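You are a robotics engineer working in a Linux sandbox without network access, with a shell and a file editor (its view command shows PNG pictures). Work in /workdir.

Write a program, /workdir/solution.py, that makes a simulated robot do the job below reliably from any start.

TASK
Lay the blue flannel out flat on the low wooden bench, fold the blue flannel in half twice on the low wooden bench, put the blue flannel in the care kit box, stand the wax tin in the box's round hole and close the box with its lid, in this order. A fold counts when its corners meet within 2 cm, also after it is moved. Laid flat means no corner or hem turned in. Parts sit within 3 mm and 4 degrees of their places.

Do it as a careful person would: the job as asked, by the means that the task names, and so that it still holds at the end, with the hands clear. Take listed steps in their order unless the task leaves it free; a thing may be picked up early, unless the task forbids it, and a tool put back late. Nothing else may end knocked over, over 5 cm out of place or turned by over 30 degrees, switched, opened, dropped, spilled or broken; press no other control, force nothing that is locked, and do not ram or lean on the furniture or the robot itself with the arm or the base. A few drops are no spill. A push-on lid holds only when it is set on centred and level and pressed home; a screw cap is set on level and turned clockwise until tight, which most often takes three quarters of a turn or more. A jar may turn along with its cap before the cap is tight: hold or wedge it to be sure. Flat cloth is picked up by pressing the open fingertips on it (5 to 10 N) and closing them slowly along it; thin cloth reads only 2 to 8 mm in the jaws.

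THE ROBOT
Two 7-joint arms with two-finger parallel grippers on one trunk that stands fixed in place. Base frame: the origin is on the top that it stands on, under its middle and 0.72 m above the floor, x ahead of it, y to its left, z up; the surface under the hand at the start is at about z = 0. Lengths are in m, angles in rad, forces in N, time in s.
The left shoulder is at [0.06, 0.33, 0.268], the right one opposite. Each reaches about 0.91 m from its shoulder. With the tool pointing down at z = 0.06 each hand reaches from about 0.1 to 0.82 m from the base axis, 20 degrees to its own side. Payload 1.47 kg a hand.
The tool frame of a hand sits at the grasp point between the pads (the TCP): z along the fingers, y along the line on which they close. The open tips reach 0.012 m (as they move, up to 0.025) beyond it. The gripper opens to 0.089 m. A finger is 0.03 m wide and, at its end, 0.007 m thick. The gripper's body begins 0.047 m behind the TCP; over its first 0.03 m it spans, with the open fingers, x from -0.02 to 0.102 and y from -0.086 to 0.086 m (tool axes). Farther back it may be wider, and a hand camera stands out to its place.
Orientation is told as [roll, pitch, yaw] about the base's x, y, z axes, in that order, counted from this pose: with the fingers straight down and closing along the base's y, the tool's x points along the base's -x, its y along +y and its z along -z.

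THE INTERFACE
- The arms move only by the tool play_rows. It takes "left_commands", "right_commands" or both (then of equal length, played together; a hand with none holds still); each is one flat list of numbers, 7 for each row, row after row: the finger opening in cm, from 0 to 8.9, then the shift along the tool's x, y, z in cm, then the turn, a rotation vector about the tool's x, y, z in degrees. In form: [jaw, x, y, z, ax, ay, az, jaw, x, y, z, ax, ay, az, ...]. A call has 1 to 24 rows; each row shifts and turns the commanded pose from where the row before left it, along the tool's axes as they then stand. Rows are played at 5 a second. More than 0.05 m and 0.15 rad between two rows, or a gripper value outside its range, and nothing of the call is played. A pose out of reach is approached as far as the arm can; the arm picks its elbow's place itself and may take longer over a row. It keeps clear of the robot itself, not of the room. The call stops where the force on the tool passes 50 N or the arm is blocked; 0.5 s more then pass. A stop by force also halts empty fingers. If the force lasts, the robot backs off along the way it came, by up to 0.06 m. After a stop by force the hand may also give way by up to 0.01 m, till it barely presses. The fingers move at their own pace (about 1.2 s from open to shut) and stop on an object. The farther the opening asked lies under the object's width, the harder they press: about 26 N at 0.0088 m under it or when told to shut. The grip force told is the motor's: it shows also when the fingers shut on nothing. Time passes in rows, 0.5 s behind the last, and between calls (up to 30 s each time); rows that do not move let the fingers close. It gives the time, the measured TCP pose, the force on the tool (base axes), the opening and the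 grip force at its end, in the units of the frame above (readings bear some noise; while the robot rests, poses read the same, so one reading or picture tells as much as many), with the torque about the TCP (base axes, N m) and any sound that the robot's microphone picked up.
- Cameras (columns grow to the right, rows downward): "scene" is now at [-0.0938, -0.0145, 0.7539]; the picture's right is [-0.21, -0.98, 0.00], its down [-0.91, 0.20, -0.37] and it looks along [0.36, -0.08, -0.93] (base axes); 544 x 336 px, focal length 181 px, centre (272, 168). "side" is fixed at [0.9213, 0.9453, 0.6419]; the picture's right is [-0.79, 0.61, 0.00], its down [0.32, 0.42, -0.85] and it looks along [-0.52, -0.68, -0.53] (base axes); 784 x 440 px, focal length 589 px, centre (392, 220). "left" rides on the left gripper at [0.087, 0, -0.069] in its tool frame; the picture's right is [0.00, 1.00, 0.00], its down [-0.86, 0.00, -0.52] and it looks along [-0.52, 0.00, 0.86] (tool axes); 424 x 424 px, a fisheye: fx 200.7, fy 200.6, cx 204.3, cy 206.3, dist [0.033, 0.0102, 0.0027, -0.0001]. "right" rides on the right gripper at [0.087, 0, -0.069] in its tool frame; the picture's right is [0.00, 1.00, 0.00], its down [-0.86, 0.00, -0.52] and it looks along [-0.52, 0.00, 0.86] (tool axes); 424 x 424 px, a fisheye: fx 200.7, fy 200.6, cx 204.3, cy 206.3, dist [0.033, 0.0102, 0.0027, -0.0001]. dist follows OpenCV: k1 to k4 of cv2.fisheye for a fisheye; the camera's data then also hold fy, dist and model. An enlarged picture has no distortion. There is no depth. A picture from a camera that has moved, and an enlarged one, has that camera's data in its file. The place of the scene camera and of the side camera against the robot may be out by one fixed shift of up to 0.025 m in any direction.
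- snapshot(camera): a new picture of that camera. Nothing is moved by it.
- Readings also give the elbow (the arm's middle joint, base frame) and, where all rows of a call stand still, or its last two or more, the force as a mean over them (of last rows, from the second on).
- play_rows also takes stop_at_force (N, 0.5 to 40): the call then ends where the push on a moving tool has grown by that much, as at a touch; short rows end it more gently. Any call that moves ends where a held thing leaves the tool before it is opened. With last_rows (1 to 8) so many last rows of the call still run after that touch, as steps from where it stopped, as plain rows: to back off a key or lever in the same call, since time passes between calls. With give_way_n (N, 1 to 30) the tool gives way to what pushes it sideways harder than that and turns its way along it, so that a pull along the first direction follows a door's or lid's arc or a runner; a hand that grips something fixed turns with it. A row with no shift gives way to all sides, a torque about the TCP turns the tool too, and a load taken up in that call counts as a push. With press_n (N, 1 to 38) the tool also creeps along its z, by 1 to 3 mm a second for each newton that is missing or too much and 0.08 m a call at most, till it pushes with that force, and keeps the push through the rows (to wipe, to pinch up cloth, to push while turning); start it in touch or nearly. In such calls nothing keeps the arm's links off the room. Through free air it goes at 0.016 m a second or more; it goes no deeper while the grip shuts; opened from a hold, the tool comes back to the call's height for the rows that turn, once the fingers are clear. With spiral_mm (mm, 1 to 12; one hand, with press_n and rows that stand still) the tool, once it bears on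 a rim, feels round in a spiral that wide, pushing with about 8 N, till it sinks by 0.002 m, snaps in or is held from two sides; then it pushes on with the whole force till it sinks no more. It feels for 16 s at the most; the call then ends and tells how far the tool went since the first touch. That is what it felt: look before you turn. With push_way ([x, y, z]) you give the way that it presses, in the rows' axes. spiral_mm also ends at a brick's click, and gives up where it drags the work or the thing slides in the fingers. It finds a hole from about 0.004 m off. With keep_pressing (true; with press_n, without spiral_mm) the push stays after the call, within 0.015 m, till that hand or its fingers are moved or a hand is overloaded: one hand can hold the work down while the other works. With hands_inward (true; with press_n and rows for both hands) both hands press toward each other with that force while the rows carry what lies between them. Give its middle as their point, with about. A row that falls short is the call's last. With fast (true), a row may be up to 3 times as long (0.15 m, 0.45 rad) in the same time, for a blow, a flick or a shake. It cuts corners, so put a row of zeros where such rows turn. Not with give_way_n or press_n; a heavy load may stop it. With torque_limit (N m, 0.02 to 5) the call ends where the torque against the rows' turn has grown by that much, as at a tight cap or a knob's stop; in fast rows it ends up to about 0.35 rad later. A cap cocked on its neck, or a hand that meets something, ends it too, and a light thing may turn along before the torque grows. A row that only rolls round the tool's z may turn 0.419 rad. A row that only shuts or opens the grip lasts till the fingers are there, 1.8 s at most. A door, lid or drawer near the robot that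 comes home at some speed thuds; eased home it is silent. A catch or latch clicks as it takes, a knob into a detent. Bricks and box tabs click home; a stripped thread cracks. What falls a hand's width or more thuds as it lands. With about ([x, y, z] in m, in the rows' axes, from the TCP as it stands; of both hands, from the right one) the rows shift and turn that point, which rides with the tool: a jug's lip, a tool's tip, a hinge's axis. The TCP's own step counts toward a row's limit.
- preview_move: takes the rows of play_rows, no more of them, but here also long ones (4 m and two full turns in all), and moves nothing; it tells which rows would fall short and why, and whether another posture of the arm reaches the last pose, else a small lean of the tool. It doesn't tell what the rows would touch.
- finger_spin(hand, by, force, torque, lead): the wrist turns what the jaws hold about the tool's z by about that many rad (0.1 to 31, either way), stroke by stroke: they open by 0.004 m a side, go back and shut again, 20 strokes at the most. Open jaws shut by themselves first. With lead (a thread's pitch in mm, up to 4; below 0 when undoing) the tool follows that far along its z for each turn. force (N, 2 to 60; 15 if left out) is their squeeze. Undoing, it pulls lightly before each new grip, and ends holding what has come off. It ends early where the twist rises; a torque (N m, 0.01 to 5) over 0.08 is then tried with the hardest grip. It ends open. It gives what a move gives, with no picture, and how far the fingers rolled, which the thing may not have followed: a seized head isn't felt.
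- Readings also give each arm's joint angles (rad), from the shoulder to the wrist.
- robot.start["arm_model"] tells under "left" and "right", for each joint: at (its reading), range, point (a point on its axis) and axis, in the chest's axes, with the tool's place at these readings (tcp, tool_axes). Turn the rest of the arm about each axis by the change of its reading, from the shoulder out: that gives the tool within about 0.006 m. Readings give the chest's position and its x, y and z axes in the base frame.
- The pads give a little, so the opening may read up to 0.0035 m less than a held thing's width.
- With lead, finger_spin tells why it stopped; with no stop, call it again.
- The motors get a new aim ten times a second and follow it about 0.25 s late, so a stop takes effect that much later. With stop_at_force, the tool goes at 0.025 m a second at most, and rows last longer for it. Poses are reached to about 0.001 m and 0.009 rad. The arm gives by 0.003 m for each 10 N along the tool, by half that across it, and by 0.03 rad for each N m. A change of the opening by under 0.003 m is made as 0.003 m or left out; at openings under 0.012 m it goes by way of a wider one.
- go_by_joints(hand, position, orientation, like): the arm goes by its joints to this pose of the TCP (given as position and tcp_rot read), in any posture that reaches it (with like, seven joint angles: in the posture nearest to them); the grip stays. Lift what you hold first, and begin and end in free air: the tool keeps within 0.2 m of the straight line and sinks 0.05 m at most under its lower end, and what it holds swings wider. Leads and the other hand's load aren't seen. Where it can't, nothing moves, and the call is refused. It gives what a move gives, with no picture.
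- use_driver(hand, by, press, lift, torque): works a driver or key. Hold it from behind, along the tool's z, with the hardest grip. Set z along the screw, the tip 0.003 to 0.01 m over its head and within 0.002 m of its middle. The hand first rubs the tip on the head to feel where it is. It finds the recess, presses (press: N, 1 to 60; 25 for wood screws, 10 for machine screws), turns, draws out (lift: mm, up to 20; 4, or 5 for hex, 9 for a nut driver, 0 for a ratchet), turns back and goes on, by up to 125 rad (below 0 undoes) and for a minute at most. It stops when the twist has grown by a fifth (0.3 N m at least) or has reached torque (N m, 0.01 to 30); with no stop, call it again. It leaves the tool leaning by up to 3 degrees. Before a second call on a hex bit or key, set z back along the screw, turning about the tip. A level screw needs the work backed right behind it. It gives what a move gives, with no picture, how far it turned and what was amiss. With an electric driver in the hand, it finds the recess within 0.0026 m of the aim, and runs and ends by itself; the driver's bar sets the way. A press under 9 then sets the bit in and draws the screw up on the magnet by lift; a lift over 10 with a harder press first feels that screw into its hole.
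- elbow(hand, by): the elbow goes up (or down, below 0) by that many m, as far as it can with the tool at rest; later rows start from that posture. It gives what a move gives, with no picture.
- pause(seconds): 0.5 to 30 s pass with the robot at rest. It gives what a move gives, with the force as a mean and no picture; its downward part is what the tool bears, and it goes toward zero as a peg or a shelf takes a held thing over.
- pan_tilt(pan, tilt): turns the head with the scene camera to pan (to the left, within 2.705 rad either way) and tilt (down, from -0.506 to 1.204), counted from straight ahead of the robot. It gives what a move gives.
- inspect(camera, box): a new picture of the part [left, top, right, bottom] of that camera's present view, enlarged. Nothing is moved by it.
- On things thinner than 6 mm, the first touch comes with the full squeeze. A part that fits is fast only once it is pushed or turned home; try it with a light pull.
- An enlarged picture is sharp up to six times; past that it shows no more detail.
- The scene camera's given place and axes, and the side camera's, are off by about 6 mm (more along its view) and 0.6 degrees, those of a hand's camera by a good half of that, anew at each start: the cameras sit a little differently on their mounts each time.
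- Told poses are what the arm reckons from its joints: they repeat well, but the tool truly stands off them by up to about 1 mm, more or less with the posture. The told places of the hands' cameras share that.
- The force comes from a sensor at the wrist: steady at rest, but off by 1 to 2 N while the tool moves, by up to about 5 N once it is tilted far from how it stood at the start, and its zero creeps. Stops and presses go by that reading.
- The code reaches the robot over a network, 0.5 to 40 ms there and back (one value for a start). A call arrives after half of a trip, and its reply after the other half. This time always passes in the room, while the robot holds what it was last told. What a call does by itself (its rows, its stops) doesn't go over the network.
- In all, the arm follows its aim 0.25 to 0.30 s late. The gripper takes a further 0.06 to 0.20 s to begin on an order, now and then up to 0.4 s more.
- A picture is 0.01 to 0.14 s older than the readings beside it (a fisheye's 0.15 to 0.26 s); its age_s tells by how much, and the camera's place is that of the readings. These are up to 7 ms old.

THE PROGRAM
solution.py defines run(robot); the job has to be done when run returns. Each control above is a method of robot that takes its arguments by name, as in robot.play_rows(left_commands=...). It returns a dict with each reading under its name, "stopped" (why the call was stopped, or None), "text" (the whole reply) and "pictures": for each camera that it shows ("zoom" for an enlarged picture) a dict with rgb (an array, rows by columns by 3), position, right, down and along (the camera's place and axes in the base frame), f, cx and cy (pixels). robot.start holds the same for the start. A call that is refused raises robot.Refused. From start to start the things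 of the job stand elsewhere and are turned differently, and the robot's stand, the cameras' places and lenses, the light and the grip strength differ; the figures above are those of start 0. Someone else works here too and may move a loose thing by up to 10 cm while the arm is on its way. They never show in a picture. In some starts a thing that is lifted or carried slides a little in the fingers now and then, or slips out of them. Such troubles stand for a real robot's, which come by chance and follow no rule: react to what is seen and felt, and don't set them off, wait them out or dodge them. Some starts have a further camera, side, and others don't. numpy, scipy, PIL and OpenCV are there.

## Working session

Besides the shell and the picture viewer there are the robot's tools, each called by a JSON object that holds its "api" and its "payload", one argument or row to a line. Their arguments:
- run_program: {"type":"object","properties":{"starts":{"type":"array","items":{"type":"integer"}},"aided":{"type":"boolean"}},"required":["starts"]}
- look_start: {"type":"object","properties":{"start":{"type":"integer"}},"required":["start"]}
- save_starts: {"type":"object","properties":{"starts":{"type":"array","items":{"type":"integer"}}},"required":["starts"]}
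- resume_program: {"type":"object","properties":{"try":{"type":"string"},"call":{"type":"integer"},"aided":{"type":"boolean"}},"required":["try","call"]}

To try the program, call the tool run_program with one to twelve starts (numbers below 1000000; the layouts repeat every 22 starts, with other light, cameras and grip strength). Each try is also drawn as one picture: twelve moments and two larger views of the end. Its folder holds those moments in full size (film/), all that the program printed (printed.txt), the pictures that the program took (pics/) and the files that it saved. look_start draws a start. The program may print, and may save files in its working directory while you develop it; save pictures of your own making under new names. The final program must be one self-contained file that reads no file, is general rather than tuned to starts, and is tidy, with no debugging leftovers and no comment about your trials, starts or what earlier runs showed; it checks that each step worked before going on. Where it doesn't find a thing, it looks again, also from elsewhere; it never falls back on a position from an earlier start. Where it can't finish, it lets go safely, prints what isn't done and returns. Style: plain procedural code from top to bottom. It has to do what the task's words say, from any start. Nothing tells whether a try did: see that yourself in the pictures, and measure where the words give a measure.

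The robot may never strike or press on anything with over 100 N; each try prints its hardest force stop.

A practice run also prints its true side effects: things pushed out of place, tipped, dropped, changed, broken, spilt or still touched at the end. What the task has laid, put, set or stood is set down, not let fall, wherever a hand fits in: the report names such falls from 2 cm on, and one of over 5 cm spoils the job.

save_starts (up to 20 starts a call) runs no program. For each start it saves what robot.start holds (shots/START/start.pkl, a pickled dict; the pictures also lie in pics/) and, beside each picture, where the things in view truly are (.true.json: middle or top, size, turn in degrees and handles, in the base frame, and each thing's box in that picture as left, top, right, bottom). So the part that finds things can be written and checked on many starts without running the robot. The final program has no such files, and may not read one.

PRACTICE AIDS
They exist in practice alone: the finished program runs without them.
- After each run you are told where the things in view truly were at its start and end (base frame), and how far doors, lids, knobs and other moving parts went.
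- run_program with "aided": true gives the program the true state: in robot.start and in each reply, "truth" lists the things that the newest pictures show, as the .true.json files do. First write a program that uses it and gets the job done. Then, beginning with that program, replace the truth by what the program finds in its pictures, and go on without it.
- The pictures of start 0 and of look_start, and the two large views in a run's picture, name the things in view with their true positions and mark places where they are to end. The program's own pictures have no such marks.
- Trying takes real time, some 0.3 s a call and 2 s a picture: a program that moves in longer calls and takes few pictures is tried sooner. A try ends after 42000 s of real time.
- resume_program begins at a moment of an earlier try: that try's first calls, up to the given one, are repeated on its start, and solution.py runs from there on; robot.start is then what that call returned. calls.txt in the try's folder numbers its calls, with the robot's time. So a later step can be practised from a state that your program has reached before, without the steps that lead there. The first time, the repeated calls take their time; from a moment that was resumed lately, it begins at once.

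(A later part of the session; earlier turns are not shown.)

View /tmp/a.png

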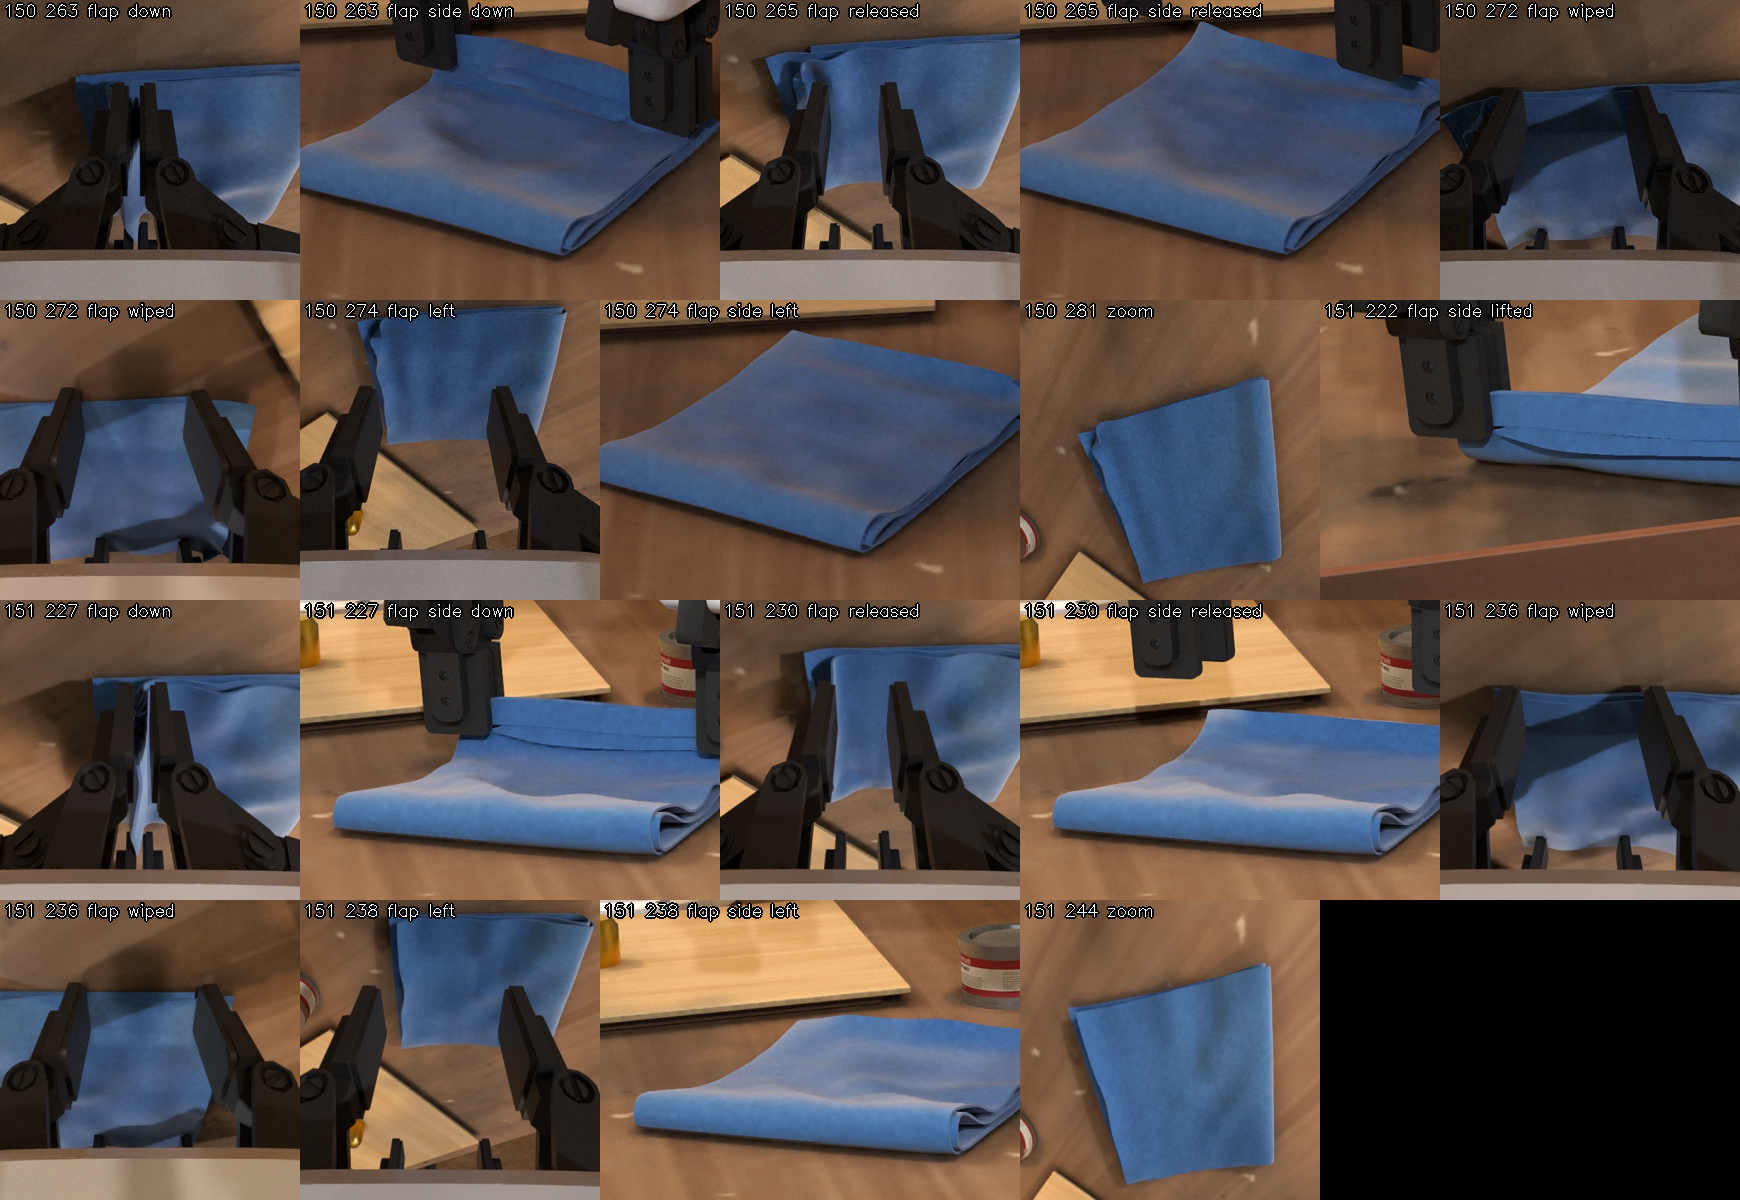

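```bash
cd /workdir && ls && ls src && wc -l src/*.py && cat src/clothact.py
```

```text
build.py
bz.py
cfeat.py
cfit.py
corners028.pkl
cornerset.py
cornv.py
cpair.py
cs.py
curl.py
cview.py
cz.py
dev.py
dog.py
ed.py
f1data.py
f2acc.py
f2cent.py
f2data.py
f2err.py
f2take.py
flatf.py
folderr.py
foldf.py
g1.py
g2.py
g3.py
gath.py
geo.py
gripv.py
heapv.py
inhand.py
j.py
lab.sh
lay.py
lidh.py
m.py
mkresume.py
mock.py
ov.py
pairf.py
phase.py
pics
plant.py
pr.py
raw.py
runs
second.py
seq.py
shear.py
shearq.py
shots
sides.py
solution.py
src
src_027
src_028
src_029
src_032
src_033
src_037
src_038
src_039
src_040
src_043
src_044
src_045
src_046
src_048
src_053
src_056
src_058
src_059
src_064
src_066
src_069
st.sh
start0
strokez.py
t_fold.py
takev.py
teasev.py
ten.py
tentd.py
tinf.py
tinh.py
tinq.py
tinv.py
tipd.py
tipe.py
tipf.py
tipg.py
tools_ov.py
topq.py
tops.py
topv.py
v
zoomg.py
base.py
clothact.py
clothvis.py
devlog.py
e1.py
e10.py
e2.py
e3.py
e4.py
e5.py
e6.py
e7.py
e8.py
e9.py
final.py
find.py
head.py
l1.py
l2.py
l3.py
l4.py
l5.py
l6.py
l7.py
l8.py
l9.py
motion.py
plan.py
rigid.py
rigidact.py
state.py
vis.py
    90 src/base.py
   732 src/clothact.py
   197 src/clothvis.py
   193 src/devlog.py
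    45 src/e1.py
    15 src/e10.py
    30 src/e2.py
   108 src/e3.py
    20 src/e4.py
   155 src/e5.py
    92 src/e6.py
    24 src/e7.py
    85 src/e8.py
    99 src/e9.py
    40 src/final.py
   135 src/find.py
    37 src/head.py
    28 src/l1.py
    44 src/l2.py
    34 src/l3.py
    86 src/l4.py
    73 src/l5.py
    56 src/l6.py
    18 src/l7.py
    37 src/l8.py
    74 src/l9.py
   313 src/motion.py
   141 src/plan.py
   213 src/rigid.py
   168 src/rigidact.py
    10 src/state.py
   125 src/vis.py
  3517 total

# ---------------------------------------------------------------- gripping the flannel

def come_down(grips):
    """From above onto the flannel, ready to stop at anything hard."""
    must(move({hand: changed(grip, z=0.05) for hand, grip in grips.items()}, jaw_step=0.02))
    if move(grips, step=0.01, stop_at_force=12):
        must(move(grips, step=0.005, stop_at_force=12))


def wait_for_grip(hands):
    for _ in range(2):
        if min(ROBOT[hand + "_grasp_force"] for hand in hands) < 15:
            call("pause", seconds=0.6)
    note_bite(hands)


def squeeze(tracks, press):
    """Presses the open fingertips on the cloth and shuts them along it."""
    if play({hand: track[:1] * 2 + track for hand, track in tracks.items()}, press_n=press):
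        play({hand: [changed(measured(hand), jaw=min(p[6], width(hand))) for p in track] for hand, track in tracks.items()}, press_n=press)
    wait_for_grip(tracks)


def with_opening(p, jaw):
    """The pose with another opening and the fingertips as high as before: wide open, the fingers reach less far."""
    return np.r_[p[:3] + tool_axes(p)[:, 2] * np.interp(jaw, (0.04, 0.06, 0.075, OPEN), (0, 0.004, 0.008, 0.013)), p[3:6], jaw]


def levelled(grips):
    """Presses the open fingertips on the cloth; returns the grips rolled so that both fingers of each hand bear alike."""
    come_down({hand: with_opening(grip, grip[6]) for hand, grip in grips.items()})
    free = {hand: np.array(ROBOT[hand + "_torque"]) for hand in grips}
    for _ in range(2):
        play({hand: [with_opening(grip, grip[6])] * 4 for hand, grip in grips.items()}, press_n=7)
        twist = {hand: (ROBOT[hand + "_torque"] - free[hand])[:2] @ heading(grip[3]) for hand, grip in grips.items()}
        log("twist", twist)
        grips = {hand: tipped(grip, -left_of(heading(grip[3])), 0.04 * twist[hand]) for hand, grip in grips.items()}
    return grips


def shutting(grip):
    return [with_opening(grip, jaw) for jaw in (*np.linspace(grip[6], 0.013, 4), 0)]


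def gather(grips, press=7):
    """Pushes the flannel up into a ridge between the fingertips."""
    squeeze({hand: shutting(grip) for hand, grip in levelled(grips).items()}, press)


def skim(grips, most):
    """Gathers the top of the flannel alone, with no more push than it takes. A hand that gets too little tries again a
    little farther in, one that gets too much tries clear of the ridge that it has made."""
    for thickest in (most, most, most, 0.012):
        STAT.append("skim")
        gather(grips, 4.5)
        ways = {hand: left_of(heading(grip[3])) for hand, grip in grips.items()}
        grips = {hand: changed(grip, xy=grip[:2] + ways[hand] * np.copysign(0.023 if width(hand) > most else 0.005, ways[hand] @ (AT["flannel"] - grip[:2])))
                 for hand, grip in grips.items() if not 0.00195 < width(hand) < thickest}
        if not grips:
            return
        let_go(grips, 0.035)
    raise Trouble("the fingers caught nothing")


def scoop(hand, grip, inward):
    """One finger pushes the edge of the layers up against the other, which holds them down and gives way a little, so that
    the top layer doesn't bunch."""
    jaws = np.r_[np.arange(grip[6], 0.0125, -0.005), 0, 0]
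    shares = np.minimum((grip[6] - jaws) / (grip[6] - 0.007), 1)
    come_down({hand: grip})
    squeeze({hand: [changed(grip, xy=grip[:2] + inward * share * (grip[6] + 0.007) / 2, jaw=jaw) for jaw, share in zip(jaws, shares)]}, 8)


def let_go(hands, opening=0.04, press=3):
    """Opens the fingers while they press, which flattens what they held, and draws the hands up."""
    jaws = [0, 0, 0, *np.linspace(0.0133, opening, round(opening / 0.013))]
    play({hand: [with_opening(measured(hand), jaw) for jaw in jaws] for hand in hands}, press_n=press)
    up = {hand: [changed(measured(hand), z=0.035, jaw=opening), leaned(hand, changed(measured(hand), z=0.1, jaw=opening, toward=(0, 0)))] for hand in hands}
    if move(up, step=[0.015, 0.04]):
        must(move(up, step=[0.015, 0.04]))


def free_hands():
    """Sets down whatever the hands hold, opens them and raises them, away from the other arm's shoulder."""
    for hand in sorted(HANDS, key=lambda hand: np.linalg.norm(measured(hand)[:2] - SHOULDER[other(hand)])):
        if holds(hand) and not holds(other(hand)):
            move({hand: changed(measured(hand), z=0.007)}, step=0.02, stop_at_force=5)
        if JAW[hand] == 0:
            move({hand: changed(measured(hand), jaw=width(hand) + 0.025)}, rest=2)
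        p = measured(hand)
        out = p[:2] - SHOULDER[other(hand)]
        if p[2] < 0.09 or np.linalg.norm(out) < 0.22:
            clear = changed(p, xy=p[:2] + unit(out) * max(0.26 - np.linalg.norm(out), 0), z=max(p[2], 0.12), toward=(0, 0))
            move({hand: leaned(hand, clear)}, step=0.02, stop_at_force=20)


# ---------------------------------------------------------------- laying the flannel flat
# A corner has its point, its two hems, and a side: which of them leads to the corner that the other hand takes.

def carried(p, pivot, to, turn):
    """A pose after the flannel has been turned about the pivot and brought with it to another place."""
    return np.r_[to + spun(p[:2] - pivot, turn), p[2], p[3] + turn, spun(p[4:6], turn), p[6]]


def carried_corner(corner, to):
    """A gripped corner as it lies when the hand has gone on to another pose."""
    grip, turn = corner["grip"], to[3] - corner["grip"][3]
    return dict(corner, grip=to, point=to[:2] + spun(corner["point"] - grip[:2], turn), hems=spun(corner["hems"], turn))


def with_grip(corner, misses):
    """The corner with a grip across a hem, short of the tip, the outer finger just off the cloth and the inner one clear of
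    folds. After a miss it is the other hem, after more the bite is wider."""
    side, wider = corner["side"], 0.01 * min(misses // 2, 2)
    side ^= int(corner["runs"][1 - side] < min(40, corner["runs"][side])) ^ misses % 2
    hem = corner["hems"][side]
    return dict(corner, grip=pose(corner["point"] + 0.021 * hem + (0.015 + wider / 2) * left_of(hem) * (1 - 2 * side), 0.007, angle_of(hem), 0.04 + wider))


def dragged(hand, corner, anchor):
    """The hand's pose when it has dragged a gripped corner away from the anchor."""
    end = drag_end(hand, anchor, corner["grip"][:2])
    return pose(end, 0.02, corner["grip"][3] + wrap(angle_of(anchor - end) - angle_of(corner["hems"].sum(0))), 0)


def spread_plan(corners, first, held):
    """The paths of both hands till the flannel lies at the work place, or None. The first hand brings its corner to held
    before the other takes its own."""
    trailing = 1 - 2 * corners["right"]["side"]
    centre, along = work_place(trailing)
    back = trailing * left_of(along)
    line = centre - back * (SIDE / 2 - 0.012)
    taken = {**corners, first: carried_corner(corners[first], held)}
    across = unit(taken["left"]["grip"][:2] - taken["right"]["grip"][:2])
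    half, paths = (SIDE - sum((corner["grip"][:2] - corner["point"]) @ corner["hems"][corner["side"]] for corner in taken.values())) / 2, {}
    for hand, sign in zip(HANDS, (1, -1)):
        grip, hem = taken[hand]["grip"], taken[hand]["hems"][taken[hand]["side"]]
        yaw = grip[3] + wrap(angle_of(-sign * across) - angle_of(hem)) + wrap(angle_of(along) - angle_of(across))
        taking = [corners[hand]["grip"], held, held] if hand == first else [changed(grip, z=ABSENT), changed(grip, z=0.1), grip]
        paths[hand] = taking + [changed(grip, xy=grip[:2] - 0.008 * sign * across, z=0.12, jaw=0),
                                pose(line + 0.36 * back + (half - 0.024) * sign * along, 0.275, yaw, 0), pose(line + half * sign * along, 0.01, yaw, 0)]
    paths = best_turns(paths)
    return paths and {"paths": paths, "centre": centre, "along": along, "back": back, "line": line,
                      "halves": half + np.array([-0.029, -0.02, -0.013, -0.008, -0.004, -0.001, 0.002, 0.0045, 0.007])}


def tease(corners):
    """Presses shut fingertips on the very tips of corners and draws them out of the heap, clear of its pleats."""
    paths = {}
    for hand, corner in corners.items():
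        out, straighter = -unit(corner["hems"].sum(0)), int(np.argmax(corner["runs"]))
        way = spun(-corner["hems"][straighter], 0.8 - 1.6 * straighter)
        choices = [free_stretch(hand, corner["point"] - 0.005 * out, spun(way, turn), 0.07 - 0.02 * abs(turn), -5, 0.015) for turn in (0, 0.4, -0.4, 0.8, -0.8, 1.2, -1.2)]
        paths[hand] = max(choices, key=lambda path: np.linalg.norm(path[2] - path[1]) if path else -1)
        STAT.append("tease %s%s(%d,%d):%.0f" % (hand[0], corner_name(corner["point"]), *corner["runs"], 1000 * np.linalg.norm(paths[hand][2] - paths[hand][1]) if paths[hand] else -1))
    if len(paths) > 1 and all(paths.values()):
        before, after = (np.linalg.norm((paths["left"][k] - paths["right"][k])[:2]) for k in (1, 2))
        share = np.clip((0.272 - before) / max(after - before, 0.001), 0.4, 1)
        STAT.append("share%.2f" % share)
        paths = {hand: [*path[:2], path[1] + share * (path[2] - path[1])] for hand, path in paths.items()}
    if not stroke(paths, 5) and len(paths) > 1:
        STAT.append("singly")
        for hand, path in paths.items():
            stroke({hand: path}, 5)


def take_corner(hand, corner, misses):
    """Tells whether the fingers got a sound bite. They don't shut on more than one layer: that would tangle the flannel."""
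    grip = leaned(hand, corner["grip"])
    travel({hand: leaned(hand, changed(grip, z=0.1))})
    come_down({hand: grip})
    play({hand: [grip] * 4}, press_n=7)
    STAT.append("(%d,%d)z%.1f" % (*corner["runs"], 1000 * measured(hand)[2]))
    if measured(hand)[2] > 0.0015 + 0.0005 * misses:
        must(move({hand: leaned(hand, changed(grip, z=0.1, toward=(0, 0)))}))
        tease({hand: corner})
        return False
    squeeze({hand: list(np.linspace(changed(grip, z=measured(hand)[2]), changed(grip, z=measured(hand)[2], jaw=0), 5))}, 7)
    if 0.0017 < width(hand) < 0.012:
        return True
    let_go([hand], grip[6])
    return False


def first_corner(view, misses):
    """Chooses two neighbouring corners. Returns the hand that takes the surer one, the corners, the plan, and whether the
    second has to be looked for again once the first has been pulled."""
    found, outline = corners_around("left", view["outline"])
    lid_gaps = point_gaps(outline, footprint("lid"))
    under_lid = lid_gaps.min() < 0.012
    for doubt, a, b in neighbours(found, outline)[:8]:
        for corners in sorted(({"left": a, "right": b}, {"left": b, "right": a}), key=lambda c: -pair_room(c["left"]["point"], c["right"]["point"])):
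            corners = {hand: with_grip(corner, misses) for hand, corner in corners.items()}
            room = {hand: min(finger_room(corner["grip"]) - 0.002, reach_room(hand, corner["grip"][:2], 0.02) + 0.01) for hand, corner in corners.items()}
            first = min(HANDS, key=lambda hand: corners[hand]["doubt"] + 100 * (room[hand] < 0) + 3.5 * (hand == "right")
                        + 8 * (under_lid and np.linalg.norm(corners[hand]["point"] - outline[lid_gaps.argmin()]) < 0.12))
            if room[first] < 0 or corners[first]["doubt"] > 4.5:
                continue
            grip, away = corners[first]["grip"], corners[first]["grip"][:2] - corners[other(first)]["grip"][:2]
            if not under_lid and room[other(first)] > 0 and doubt < 6.5 and pair_room(corners["left"]["point"], corners["right"]["point"]) > -0.06:
                for pull in np.maximum(np.array([0.14, 0.18, 0.21, 0.24]) - np.linalg.norm(away), 0):
                    held = changed(grip, xy=grip[:2] + unit(away) * pull, z=0.012, jaw=0)
                    plan = finger_room(held) > 0 and spread_plan(corners, first, held)
                    if plan:
                        note_pair(corners, first, held)
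                        return first, corners, plan, pull > 0.045
            tail = lid_gaps.argmin() if under_lid else np.linalg.norm(outline - grip[:2], axis=1).argmax()
            held = dragged(first, corners[first], outline[tail])
            moved = carried_corner(corners[first], held)
            hem = unit(moved["hems"].sum(0) + moved["hems"][moved["side"]])
            corners[other(first)] = with_grip({"point": moved["point"] + 0.28 * hem, "hems": np.array([-hem, -hem]), "runs": (0, 0), "side": 1 - moved["side"]}, 0)
            plan = spread_plan(corners, first, held)
            log("pair", doubt, first, corners, held, bool(plan))
            if plan:
                note_pair(corners, first, held)
                return first, corners, plan, True
    raise Trouble("no corner can be taken")


def second_corner(first, corner, near, misses):
    """Looks with the free hand for the neighbour of the corner that the first hand holds."""
    hand, choices = other(first), []
    for found, side in product(corners_around(hand, rectangle(near, 0, (0.21, 0.21)))[0], (0, 1)):
        chord = corner["point"] - found["point"]
        misfit = max(np.linalg.norm(chord) - 0.305, 0) * 200 + max(0.23 - np.linalg.norm(chord), 0) * 20 + 2.5 * (1 - found["hems"][side] @ unit(chord))
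        choices.append((found["doubt"] + misfit + 10 * min(np.linalg.norm(found["point"] - near), 0.1) + (side == corner["side"]), dict(found, side=side)))
< truncated lines 393-614 >
...   return
    raise Trouble("the flannel can't be pulled square")


# ---------------------------------------------------------------- folding the flannel

def tipped(p, way, angle):
    """The pose with the wrist tipped along way about the fingertips."""
    return pose_of(p[:3], Rot.from_rotvec(np.r_[left_of(way) * angle, 0]).as_matrix() @ tool_axes(p), p[3], p[6])


def leave_crease(hands, way, ahead, rise, opening):
    """Opens the fingers backward and draws the hands away forward, so that the crease lies down."""
    paths = {}
    for hand in hands:
        p = changed(measured(hand), jaw=0.016)
        closing = tool_axes(p)[:, 1]
        p[:3] -= 0.004 * closing * np.sign(closing[:2] @ way)
        away = changed(p, xy=p[:2] + ahead * way, z=p[2] + rise, jaw=opening)
        paths[hand] = [p, away, leaned(hand, changed(away, z=0.1, toward=(0, 0)))]
    must(move({hand: path[0] for hand, path in paths.items()}, rest=2))
    must(move({hand: path[1:] for hand, path in paths.items()}, step=[0.008, 0.03]))


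def middle_grips(view):
    """Grips at both ends of the flannel's middle line. What a side lacks in length is curled up at the hem that the hands
    held, if they held only one, so its true middle lies toward that hem."""
    corners, held = corners_of(view), AT["hem"]
    sides = (np.roll(corners, -1, 0) - corners) / side_lengths(corners)[:, None]
    curled = np.clip(SIDE + 0.0015 - side_lengths(corners), 0, 0.008) * (sides @ held) * (AT["times laid"] == 1)
    mids = (corners + np.roll(corners, -1, 0) + curled[:, None] * sides) / 2 - 0.001 * held
    k = max(range(4), key=lambda k: pair_room(mids[k], mids[k - 2]))
    along, grips = unit(mids[k] - mids[k - 2]), {}
    for hand, mid, sign in zip(HANDS, (mids[k], mids[k - 2]), (1, -1)):
        choices = [pose(mid - sign * inset * along, 0.007, angle_of(along), 0.045) for inset in (0.012, 0.02, 0.028, 0.036)]
        grips[hand] = max(choices, key=lambda grip: min(finger_room(grip), 0.006))
    return grips


def first_fold_plan(view):
    """The hands' paths for the first fold, the middle of its place, the way from there to its crease, and how far it turns."""
    grips, paths = middle_grips(view), {}
    for middle, way, turn in landing_places(grips):
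        pivot, crease = (grips["left"][:2] + grips["right"][:2]) / 2, middle + CREASE_AHEAD * way
        share = next((share for share in (1, 0.8, 0.6, 0.4, 0.2) if all(
            within_reach(hand, tipped(carried(grip, pivot, crease + 0.035 * way, turn), way, share * LANDING[-1][2])) for hand, grip in grips.items())), 0)
        for hand, grip in grips.items():
            down = [tipped(changed(carried(grip, pivot, crease - behind * way, turn), z=z, jaw=0), way, share * tip) for behind, z, tip in LANDING]
            top = changed(grip, z=down[0][2], jaw=0)
            paths[hand] = np.array([grip, top, carried(top, pivot, (pivot + crease - LANDING[0][0] * way) / 2, turn / 2)] + down)
        best = best_turns(paths)
        if best:
            log("fold paths", "share", share, "gap", way_gap(best["left"], best["right"]))
            return best, middle, way, turn
    raise Trouble("the hands have no room to fold")


def wanted_skew(view):
    """The layer that the first fold puts underneath has the longer way round the second. With this skew it reaches a little
    beyond the other at the end that is folded over."""
    way, turn = first_fold_plan(view)[2:]
    return 0.005 * (-1) ** (corners_of(view) @ spun(way + toward_box(way), -turn)).argmax()


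def fold_first(view, tries):
    """Takes the flannel on its middle line, lifts it till both halves hang, and lays them down together with the hands tipped
    forward. The half that faces along the way comes to lie underneath."""
    paths, middle, way, turn = first_fold_plan(view)
    STAT.append("way%.0f turn%.0f" % (np.degrees(angle_of(way)), np.degrees(turn)) + " UNDER" * int(spun(way, -turn) @ AT["hem"] > 0.5))
    travel({hand: changed(path[0], z=0.1) for hand, path in paths.items()})
    gather({hand: path[0] for hand, path in paths.items()})
    note_gather({hand: path[0] for hand, path in paths.items()})
    if not all(0.0015 < width(hand) < 0.006 and measured(hand)[2] < 0.0032 for hand in HANDS):
        let_go(HANDS, paths["left"][0, 6], 7)
        raise Trouble("the fingers got a poor bite")
    for hand, path in paths.items():
        inward = unit(paths[other(hand)][0, :2] - path[0, :2])
        path[:, :2] += spun(inward * ((measured(hand) - path[0])[:2] @ inward - 0.0005), path[:, 3] - path[0, 3])
    AT["flannel"], AT["creases"] = middle, [way]
    must(move({hand: path[1:4] for hand, path in paths.items()}, step=0.025, rest=2))
    note_bite(paths)
    must(move({hand: path[4:] for hand, path in paths.items()}, step=0.02))
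    leave_crease(HANDS, way, 0.036, 0.0075, 0.036)


def edge_toward(view, out):
    """The middle of the side of the flannel that faces about this way, on its very edge, and the side's normal."""
    corners = corners_of(view)
    sides = np.roll(corners, -1, 0) - corners
    k = cross(out, sides / side_lengths(corners)[:, None]).argmax()
    mid, out = corners[k] + sides[k] / 2, -left_of(unit(sides[k]))
    d = view["outline"] - mid
    near = (np.abs(cross(out, d)) < 0.02) & (np.abs(d @ out) < 0.04)
    return mid + out * np.median(d[near] @ out), out


def scoop_ends(grips, out):
    """One finger of each hand holds both layers down while the other, lower by their thickness and on the bare bench, pushes
    their edges up against it."""
    def closed_to(grip, jaw, z):
        return changed(grip, xy=grip[:2] - out * (grip[6] - max(jaw, 0.005)) / 2, z=z, jaw=jaw, toward=min(0.0028 / (jaw + 0.007), 0.12) * out)

    come_down({hand: closed_to(grip, grip[6], grip[2]) for hand, grip in grips.items()})
    note_load("free", grips, out)
    play({hand: [closed_to(grip, grip[6], 0.003)] * 5 for hand, grip in grips.items()}, press_n=11)
    note_load("pressed", grips, out)
    note_flap("pressed", grips, 0)
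    squeeze({hand: [closed_to(grip, jaw, measured(hand)[2]) for jaw in (*np.arange(grip[6], 0.0125, -0.004), 0, 0)] for hand, grip in grips.items()}, 11)
    note_flap("taken", grips, 0)


def wipe_ends(starts, out):
    """One finger of each hand pins the flap down while the other wipes its end flat."""
    come_down(starts)
    play({hand: [start] * 4 + [with_opening(changed(start, xy=start[:2] - out * (jaw - start[6]) / 2), jaw) for jaw in (*np.linspace(start[6], 0.053, 7), 0.053)]
          for hand, start in starts.items()}, press_n=6)
    note_flap("wiped", starts, 0)
    must(move({hand: [changed(measured(hand), z=0.04), changed(measured(hand), z=0.1)] for hand in starts}, step=[0.012, 0.03]))


def fold_second(view):
    """Takes the end of the doubled flannel at its two corners and lays it on the other end. What is in the fingers unrolls
    forward when they open, so they stop short."""
    corners, out = corners_of(view), toward_box(AT["creases"][0])
    near, far = (sorted(corners[k], key=lambda corner: -corner @ left_of(out)) for k in np.argsort(corners @ out).reshape(2, 2))
    out, bite, paths = unit(sum(far) - sum(near)), 0.034, {}
    hem_hand = HANDS[int(left_of(out) @ AT["creases"][0] > 0)]
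    for hand, sign, start, end in zip(HANDS, (1, -1), far, near):
        side = sign * left_of(out)
        edge, goal = start - 0.007 * side, end - 0.007 * side + 0.029 * out
        held = edge - (bite - 0.002) * out
        paths[hand] = [pose(edge + (0.006 - bite) / 2 * out, 0.008, angle_of(-side), bite + 0.006, 0.06 * out)] + [
            pose(held + share * (goal - held), z, angle_of(-side), 0, 0.03 * side)
            for share, z in ((0, 0.025), (0.3, 0.095), (0.63, 0.1), (0.83, 0.058), (0.925, 0.032), (1, 0.016))]
    log("over", paths, way_gap(paths["left"], paths["right"]))
    paths = best_turns(paths)
    if paths is None:
        raise Trouble("the hands have no room to fold")
    note_origin(near[hem_hand == "right"], far[hem_hand == "right"], out, hem_hand)
    travel({hand: changed(path[0], z=0.1) for hand, path in paths.items()})
    hands = HANDS
    for _ in range(3):
        scoop_ends({hand: paths[hand][0] for hand in hands}, out)
        move({hand: path[1] for hand, path in paths.items()}, step=0.01, rest=4)
        note_flap("lifted", {hand: paths[hand][0] for hand in hands}, 0.1)
        hands = [hand for hand in HANDS if width(hand) < (0.003 if hand == hem_hand else 0.0012)]
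        if not hands:
            break
        must(move({hand: changed(path[1], z=0.006) for hand, path in paths.items()}, step=0.01))
        must(move({hand: changed(paths[hand][0], z=0.007) for hand in hands}, jaw_step=0.008, rest=2))
    else:
        raise Trouble("the fingers got a poor bite")
    AT["flannel"], AT["creases"] = (sum(near) / 2 + view["centre"]) / 2, [AT["creases"][0], out]
    must(move({hand: path[2:4] for hand, path in paths.items()}, step=0.02))
    note_flap("over", {hem_hand: np.r_[view["centre"], 0.04]}, 0)
    must(move({hand: path[4:] for hand, path in paths.items()}, step=0.015))
    note_flap("down", {hem_hand: np.r_[AT["flannel"], 0.01]}, 0.12)
    must(move({hand: changed(path[-1], xy=path[-1][:2] - 0.004 * out, jaw=0.024) for hand, path in paths.items()}, rest=3))
    must(move({hand: changed(measured(hand), z=0.045) for hand in HANDS}, step=0.01))
    note_flap("released", {hem_hand: np.r_[AT["flannel"], 0.01]}, 0.12)
    wipe_ends({hand: changed(path[-1], xy=path[-1][:2] + 0.02 * out, z=0.012, jaw=0.013, toward=(0, 0)) for hand, path in paths.items()}, out)
    note_flap("left", {hem_hand: np.r_[AT["flannel"], 0.01]}, 0.12)


def crease_point(view, aside):
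    """A place on the last crease, so far beside its middle toward the hems; the way that the crease faces; and how far to the
    left of its middle that place is."""
    crease, out = edge_toward(view, AT["creases"][1])
    left = -np.sign(left_of(out) @ AT["creases"][0]) * aside
    return crease + left * left_of(out), out, left


def draw_stack(point, out, stops, way):
    """Takes the folded flannel by its last crease and draws it through stops (place and height) till the crease faces this way."""
    grip, turn = pose(point - 0.011 * out, 0.01, angle_of(out) + np.pi / 2, 0.042, 0.07 * out), wrap(angle_of(way) - angle_of(out))
    held = changed(grip, xy=point - 0.027 * out, z=0.04, jaw=0, toward=(0, 0))
    path = best_turn("left", [grip, held] + [leaned("left", pose(xy, z, grip[3] + turn, 0)) for xy, z in stops])
    travel({"left": changed(path[0], z=0.1)})
    scoop("left", path[0], -out)
    note_side("scooped")
    must(move({"left": path[1]}, step=0.015, rest=2))
    note_side("lifted")
    if not holds("left"):
        raise Trouble("the fingers caught nothing")
    if width("left") > V["jam"]:
        raise Undone("the layers have bunched between the fingers")
    AT["flannel"], AT["creases"] = stops[-1][0] - 0.055 * way, [spun(known, turn) for known in AT["creases"]]
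    must(move({"left": path[2:]}, step=0.02))
    leave_crease(["left"], way, 0.02, 0.025, 0.026)


def into_box(view):
    """Draws the folded flannel low over the box's near wall onto the felt."""
    locate("box")
    (point, out, left), (felt, forward) = crease_point(view, V["box"]), way_into_box()
    stops = ((-0.17, 0.035), (-0.135, 0.07), (-0.07, 0.07), (0.01, 0.05), (0.055, 0.016))
    draw_stack(point, out, [(felt + left * left_of(forward) + ahead * forward, z) for ahead, z in stops], forward)


def felt_outline():
    return rectangle(way_into_box()[0], AT["box"][2], (0.2, 0.2))


def lies_in_box(view):
    return inside(felt_outline(), view["outline"]) > -0.003


def recover():
    """After a mishap: frees the hands and looks where the things now are."""
    free_hands()
    find_things(sweep(0))


def lay_flat():
    """Looks at the flannel and does the next thing that it needs, till it lies flat and square. Returns that view of it."""
    spreads = teased = misses = failures = pulls = 0
    stroked, grain, AT["hem"] = [], np.zeros(2), None
    while ROBOT["clock"] < PATIENCE:
        try:
            view = see_flannel(0.39)
            cloth_stat(folds_shown(view), view)
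            if view["area"] > 0.7 * SIDE**2:
                AT["creases"] = []
            grain = grain * bool(stroked) + skew(view) * diagonal_turn(view) * (pulls == 0)
            if stroked and folds_shown(view, 0.001 * len(stroked)) == 0:
                excess = skew(view) - wanted_skew(view) + 0.003 * np.sign(grain @ diagonal_turn(view))
                if abs(excess) < 0.0035 + 0.001 * pulls or pulls == 3:
                    return view
                pulls += 1
                square_up(view, excess)
            elif AT["hem"] is not None and view["area"] > (0.8, 0.95, 0.968, 0.968, np.inf)[len(stroked)] * SIDE**2 and squarely(view) and failures < 2:
                smooth(view, stroked)
            elif AT["creases"] or failures > 1 or misses + teased > 4 or spreads > 3 or point_gaps(view["outline"], footprint("box")).min() < -0.02:
                spreads = teased = misses = failures = pulls = 0
                stroked = []
                if not peel(view):
                    STAT.append("drag out")
                    drag_out(view)
            else:
                stroked, pulls = [], 0
                outcome, failures = spread(view, misses, teased), 0
                spreads, misses, teased = (spreads + 1, 0, 0) if outcome == "spread" else (spreads, misses + (outcome == "missed"), teased + 1)
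        except MISHAPS as trouble:
            note_trouble(trouble)
            failures += 1
            recover()
    raise GivenUp("the flannel would not lie as it should")


def advance(step, view, before, after):
    """Does a step and returns the view of its result. It is repeated only while the flannel still lies as it did."""
    for _ in range(2):
        try:
            step(view)
        except MISHAPS as trouble:
            note_trouble(trouble)
            recover()
        view = see_flannel(0.33 if after == 1 else 0.26)
        stage = folds_shown(view)
        if stage == 2 and lies_in_box(view):
            stage = BOXED
        cloth_stat(stage, view)
        if after > 1 and len(AT["creases"]) == 2: stack_stat(view)
        if stage == after:
            return view
        if stage != before:
            break
    raise Undone("the flannel doesn't lie neatly")


def pack_flannel():
    """Lays the flannel flat, folds it twice and puts it in the box. Where a step leaves it untidy, it starts again."""
    while True:
        try:
            view = lay_flat()
            view = advance(fold_first, view, 0, 1)
            view = advance(fold_second, view, 1, 2)
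            view = advance(into_box, view, 2, BOXED)
            locate("box")
            if lies_in_box(view):
                return
        except (Undone, *MISHAPS) as trouble:
            note_trouble(trouble)
            free_hands()
```

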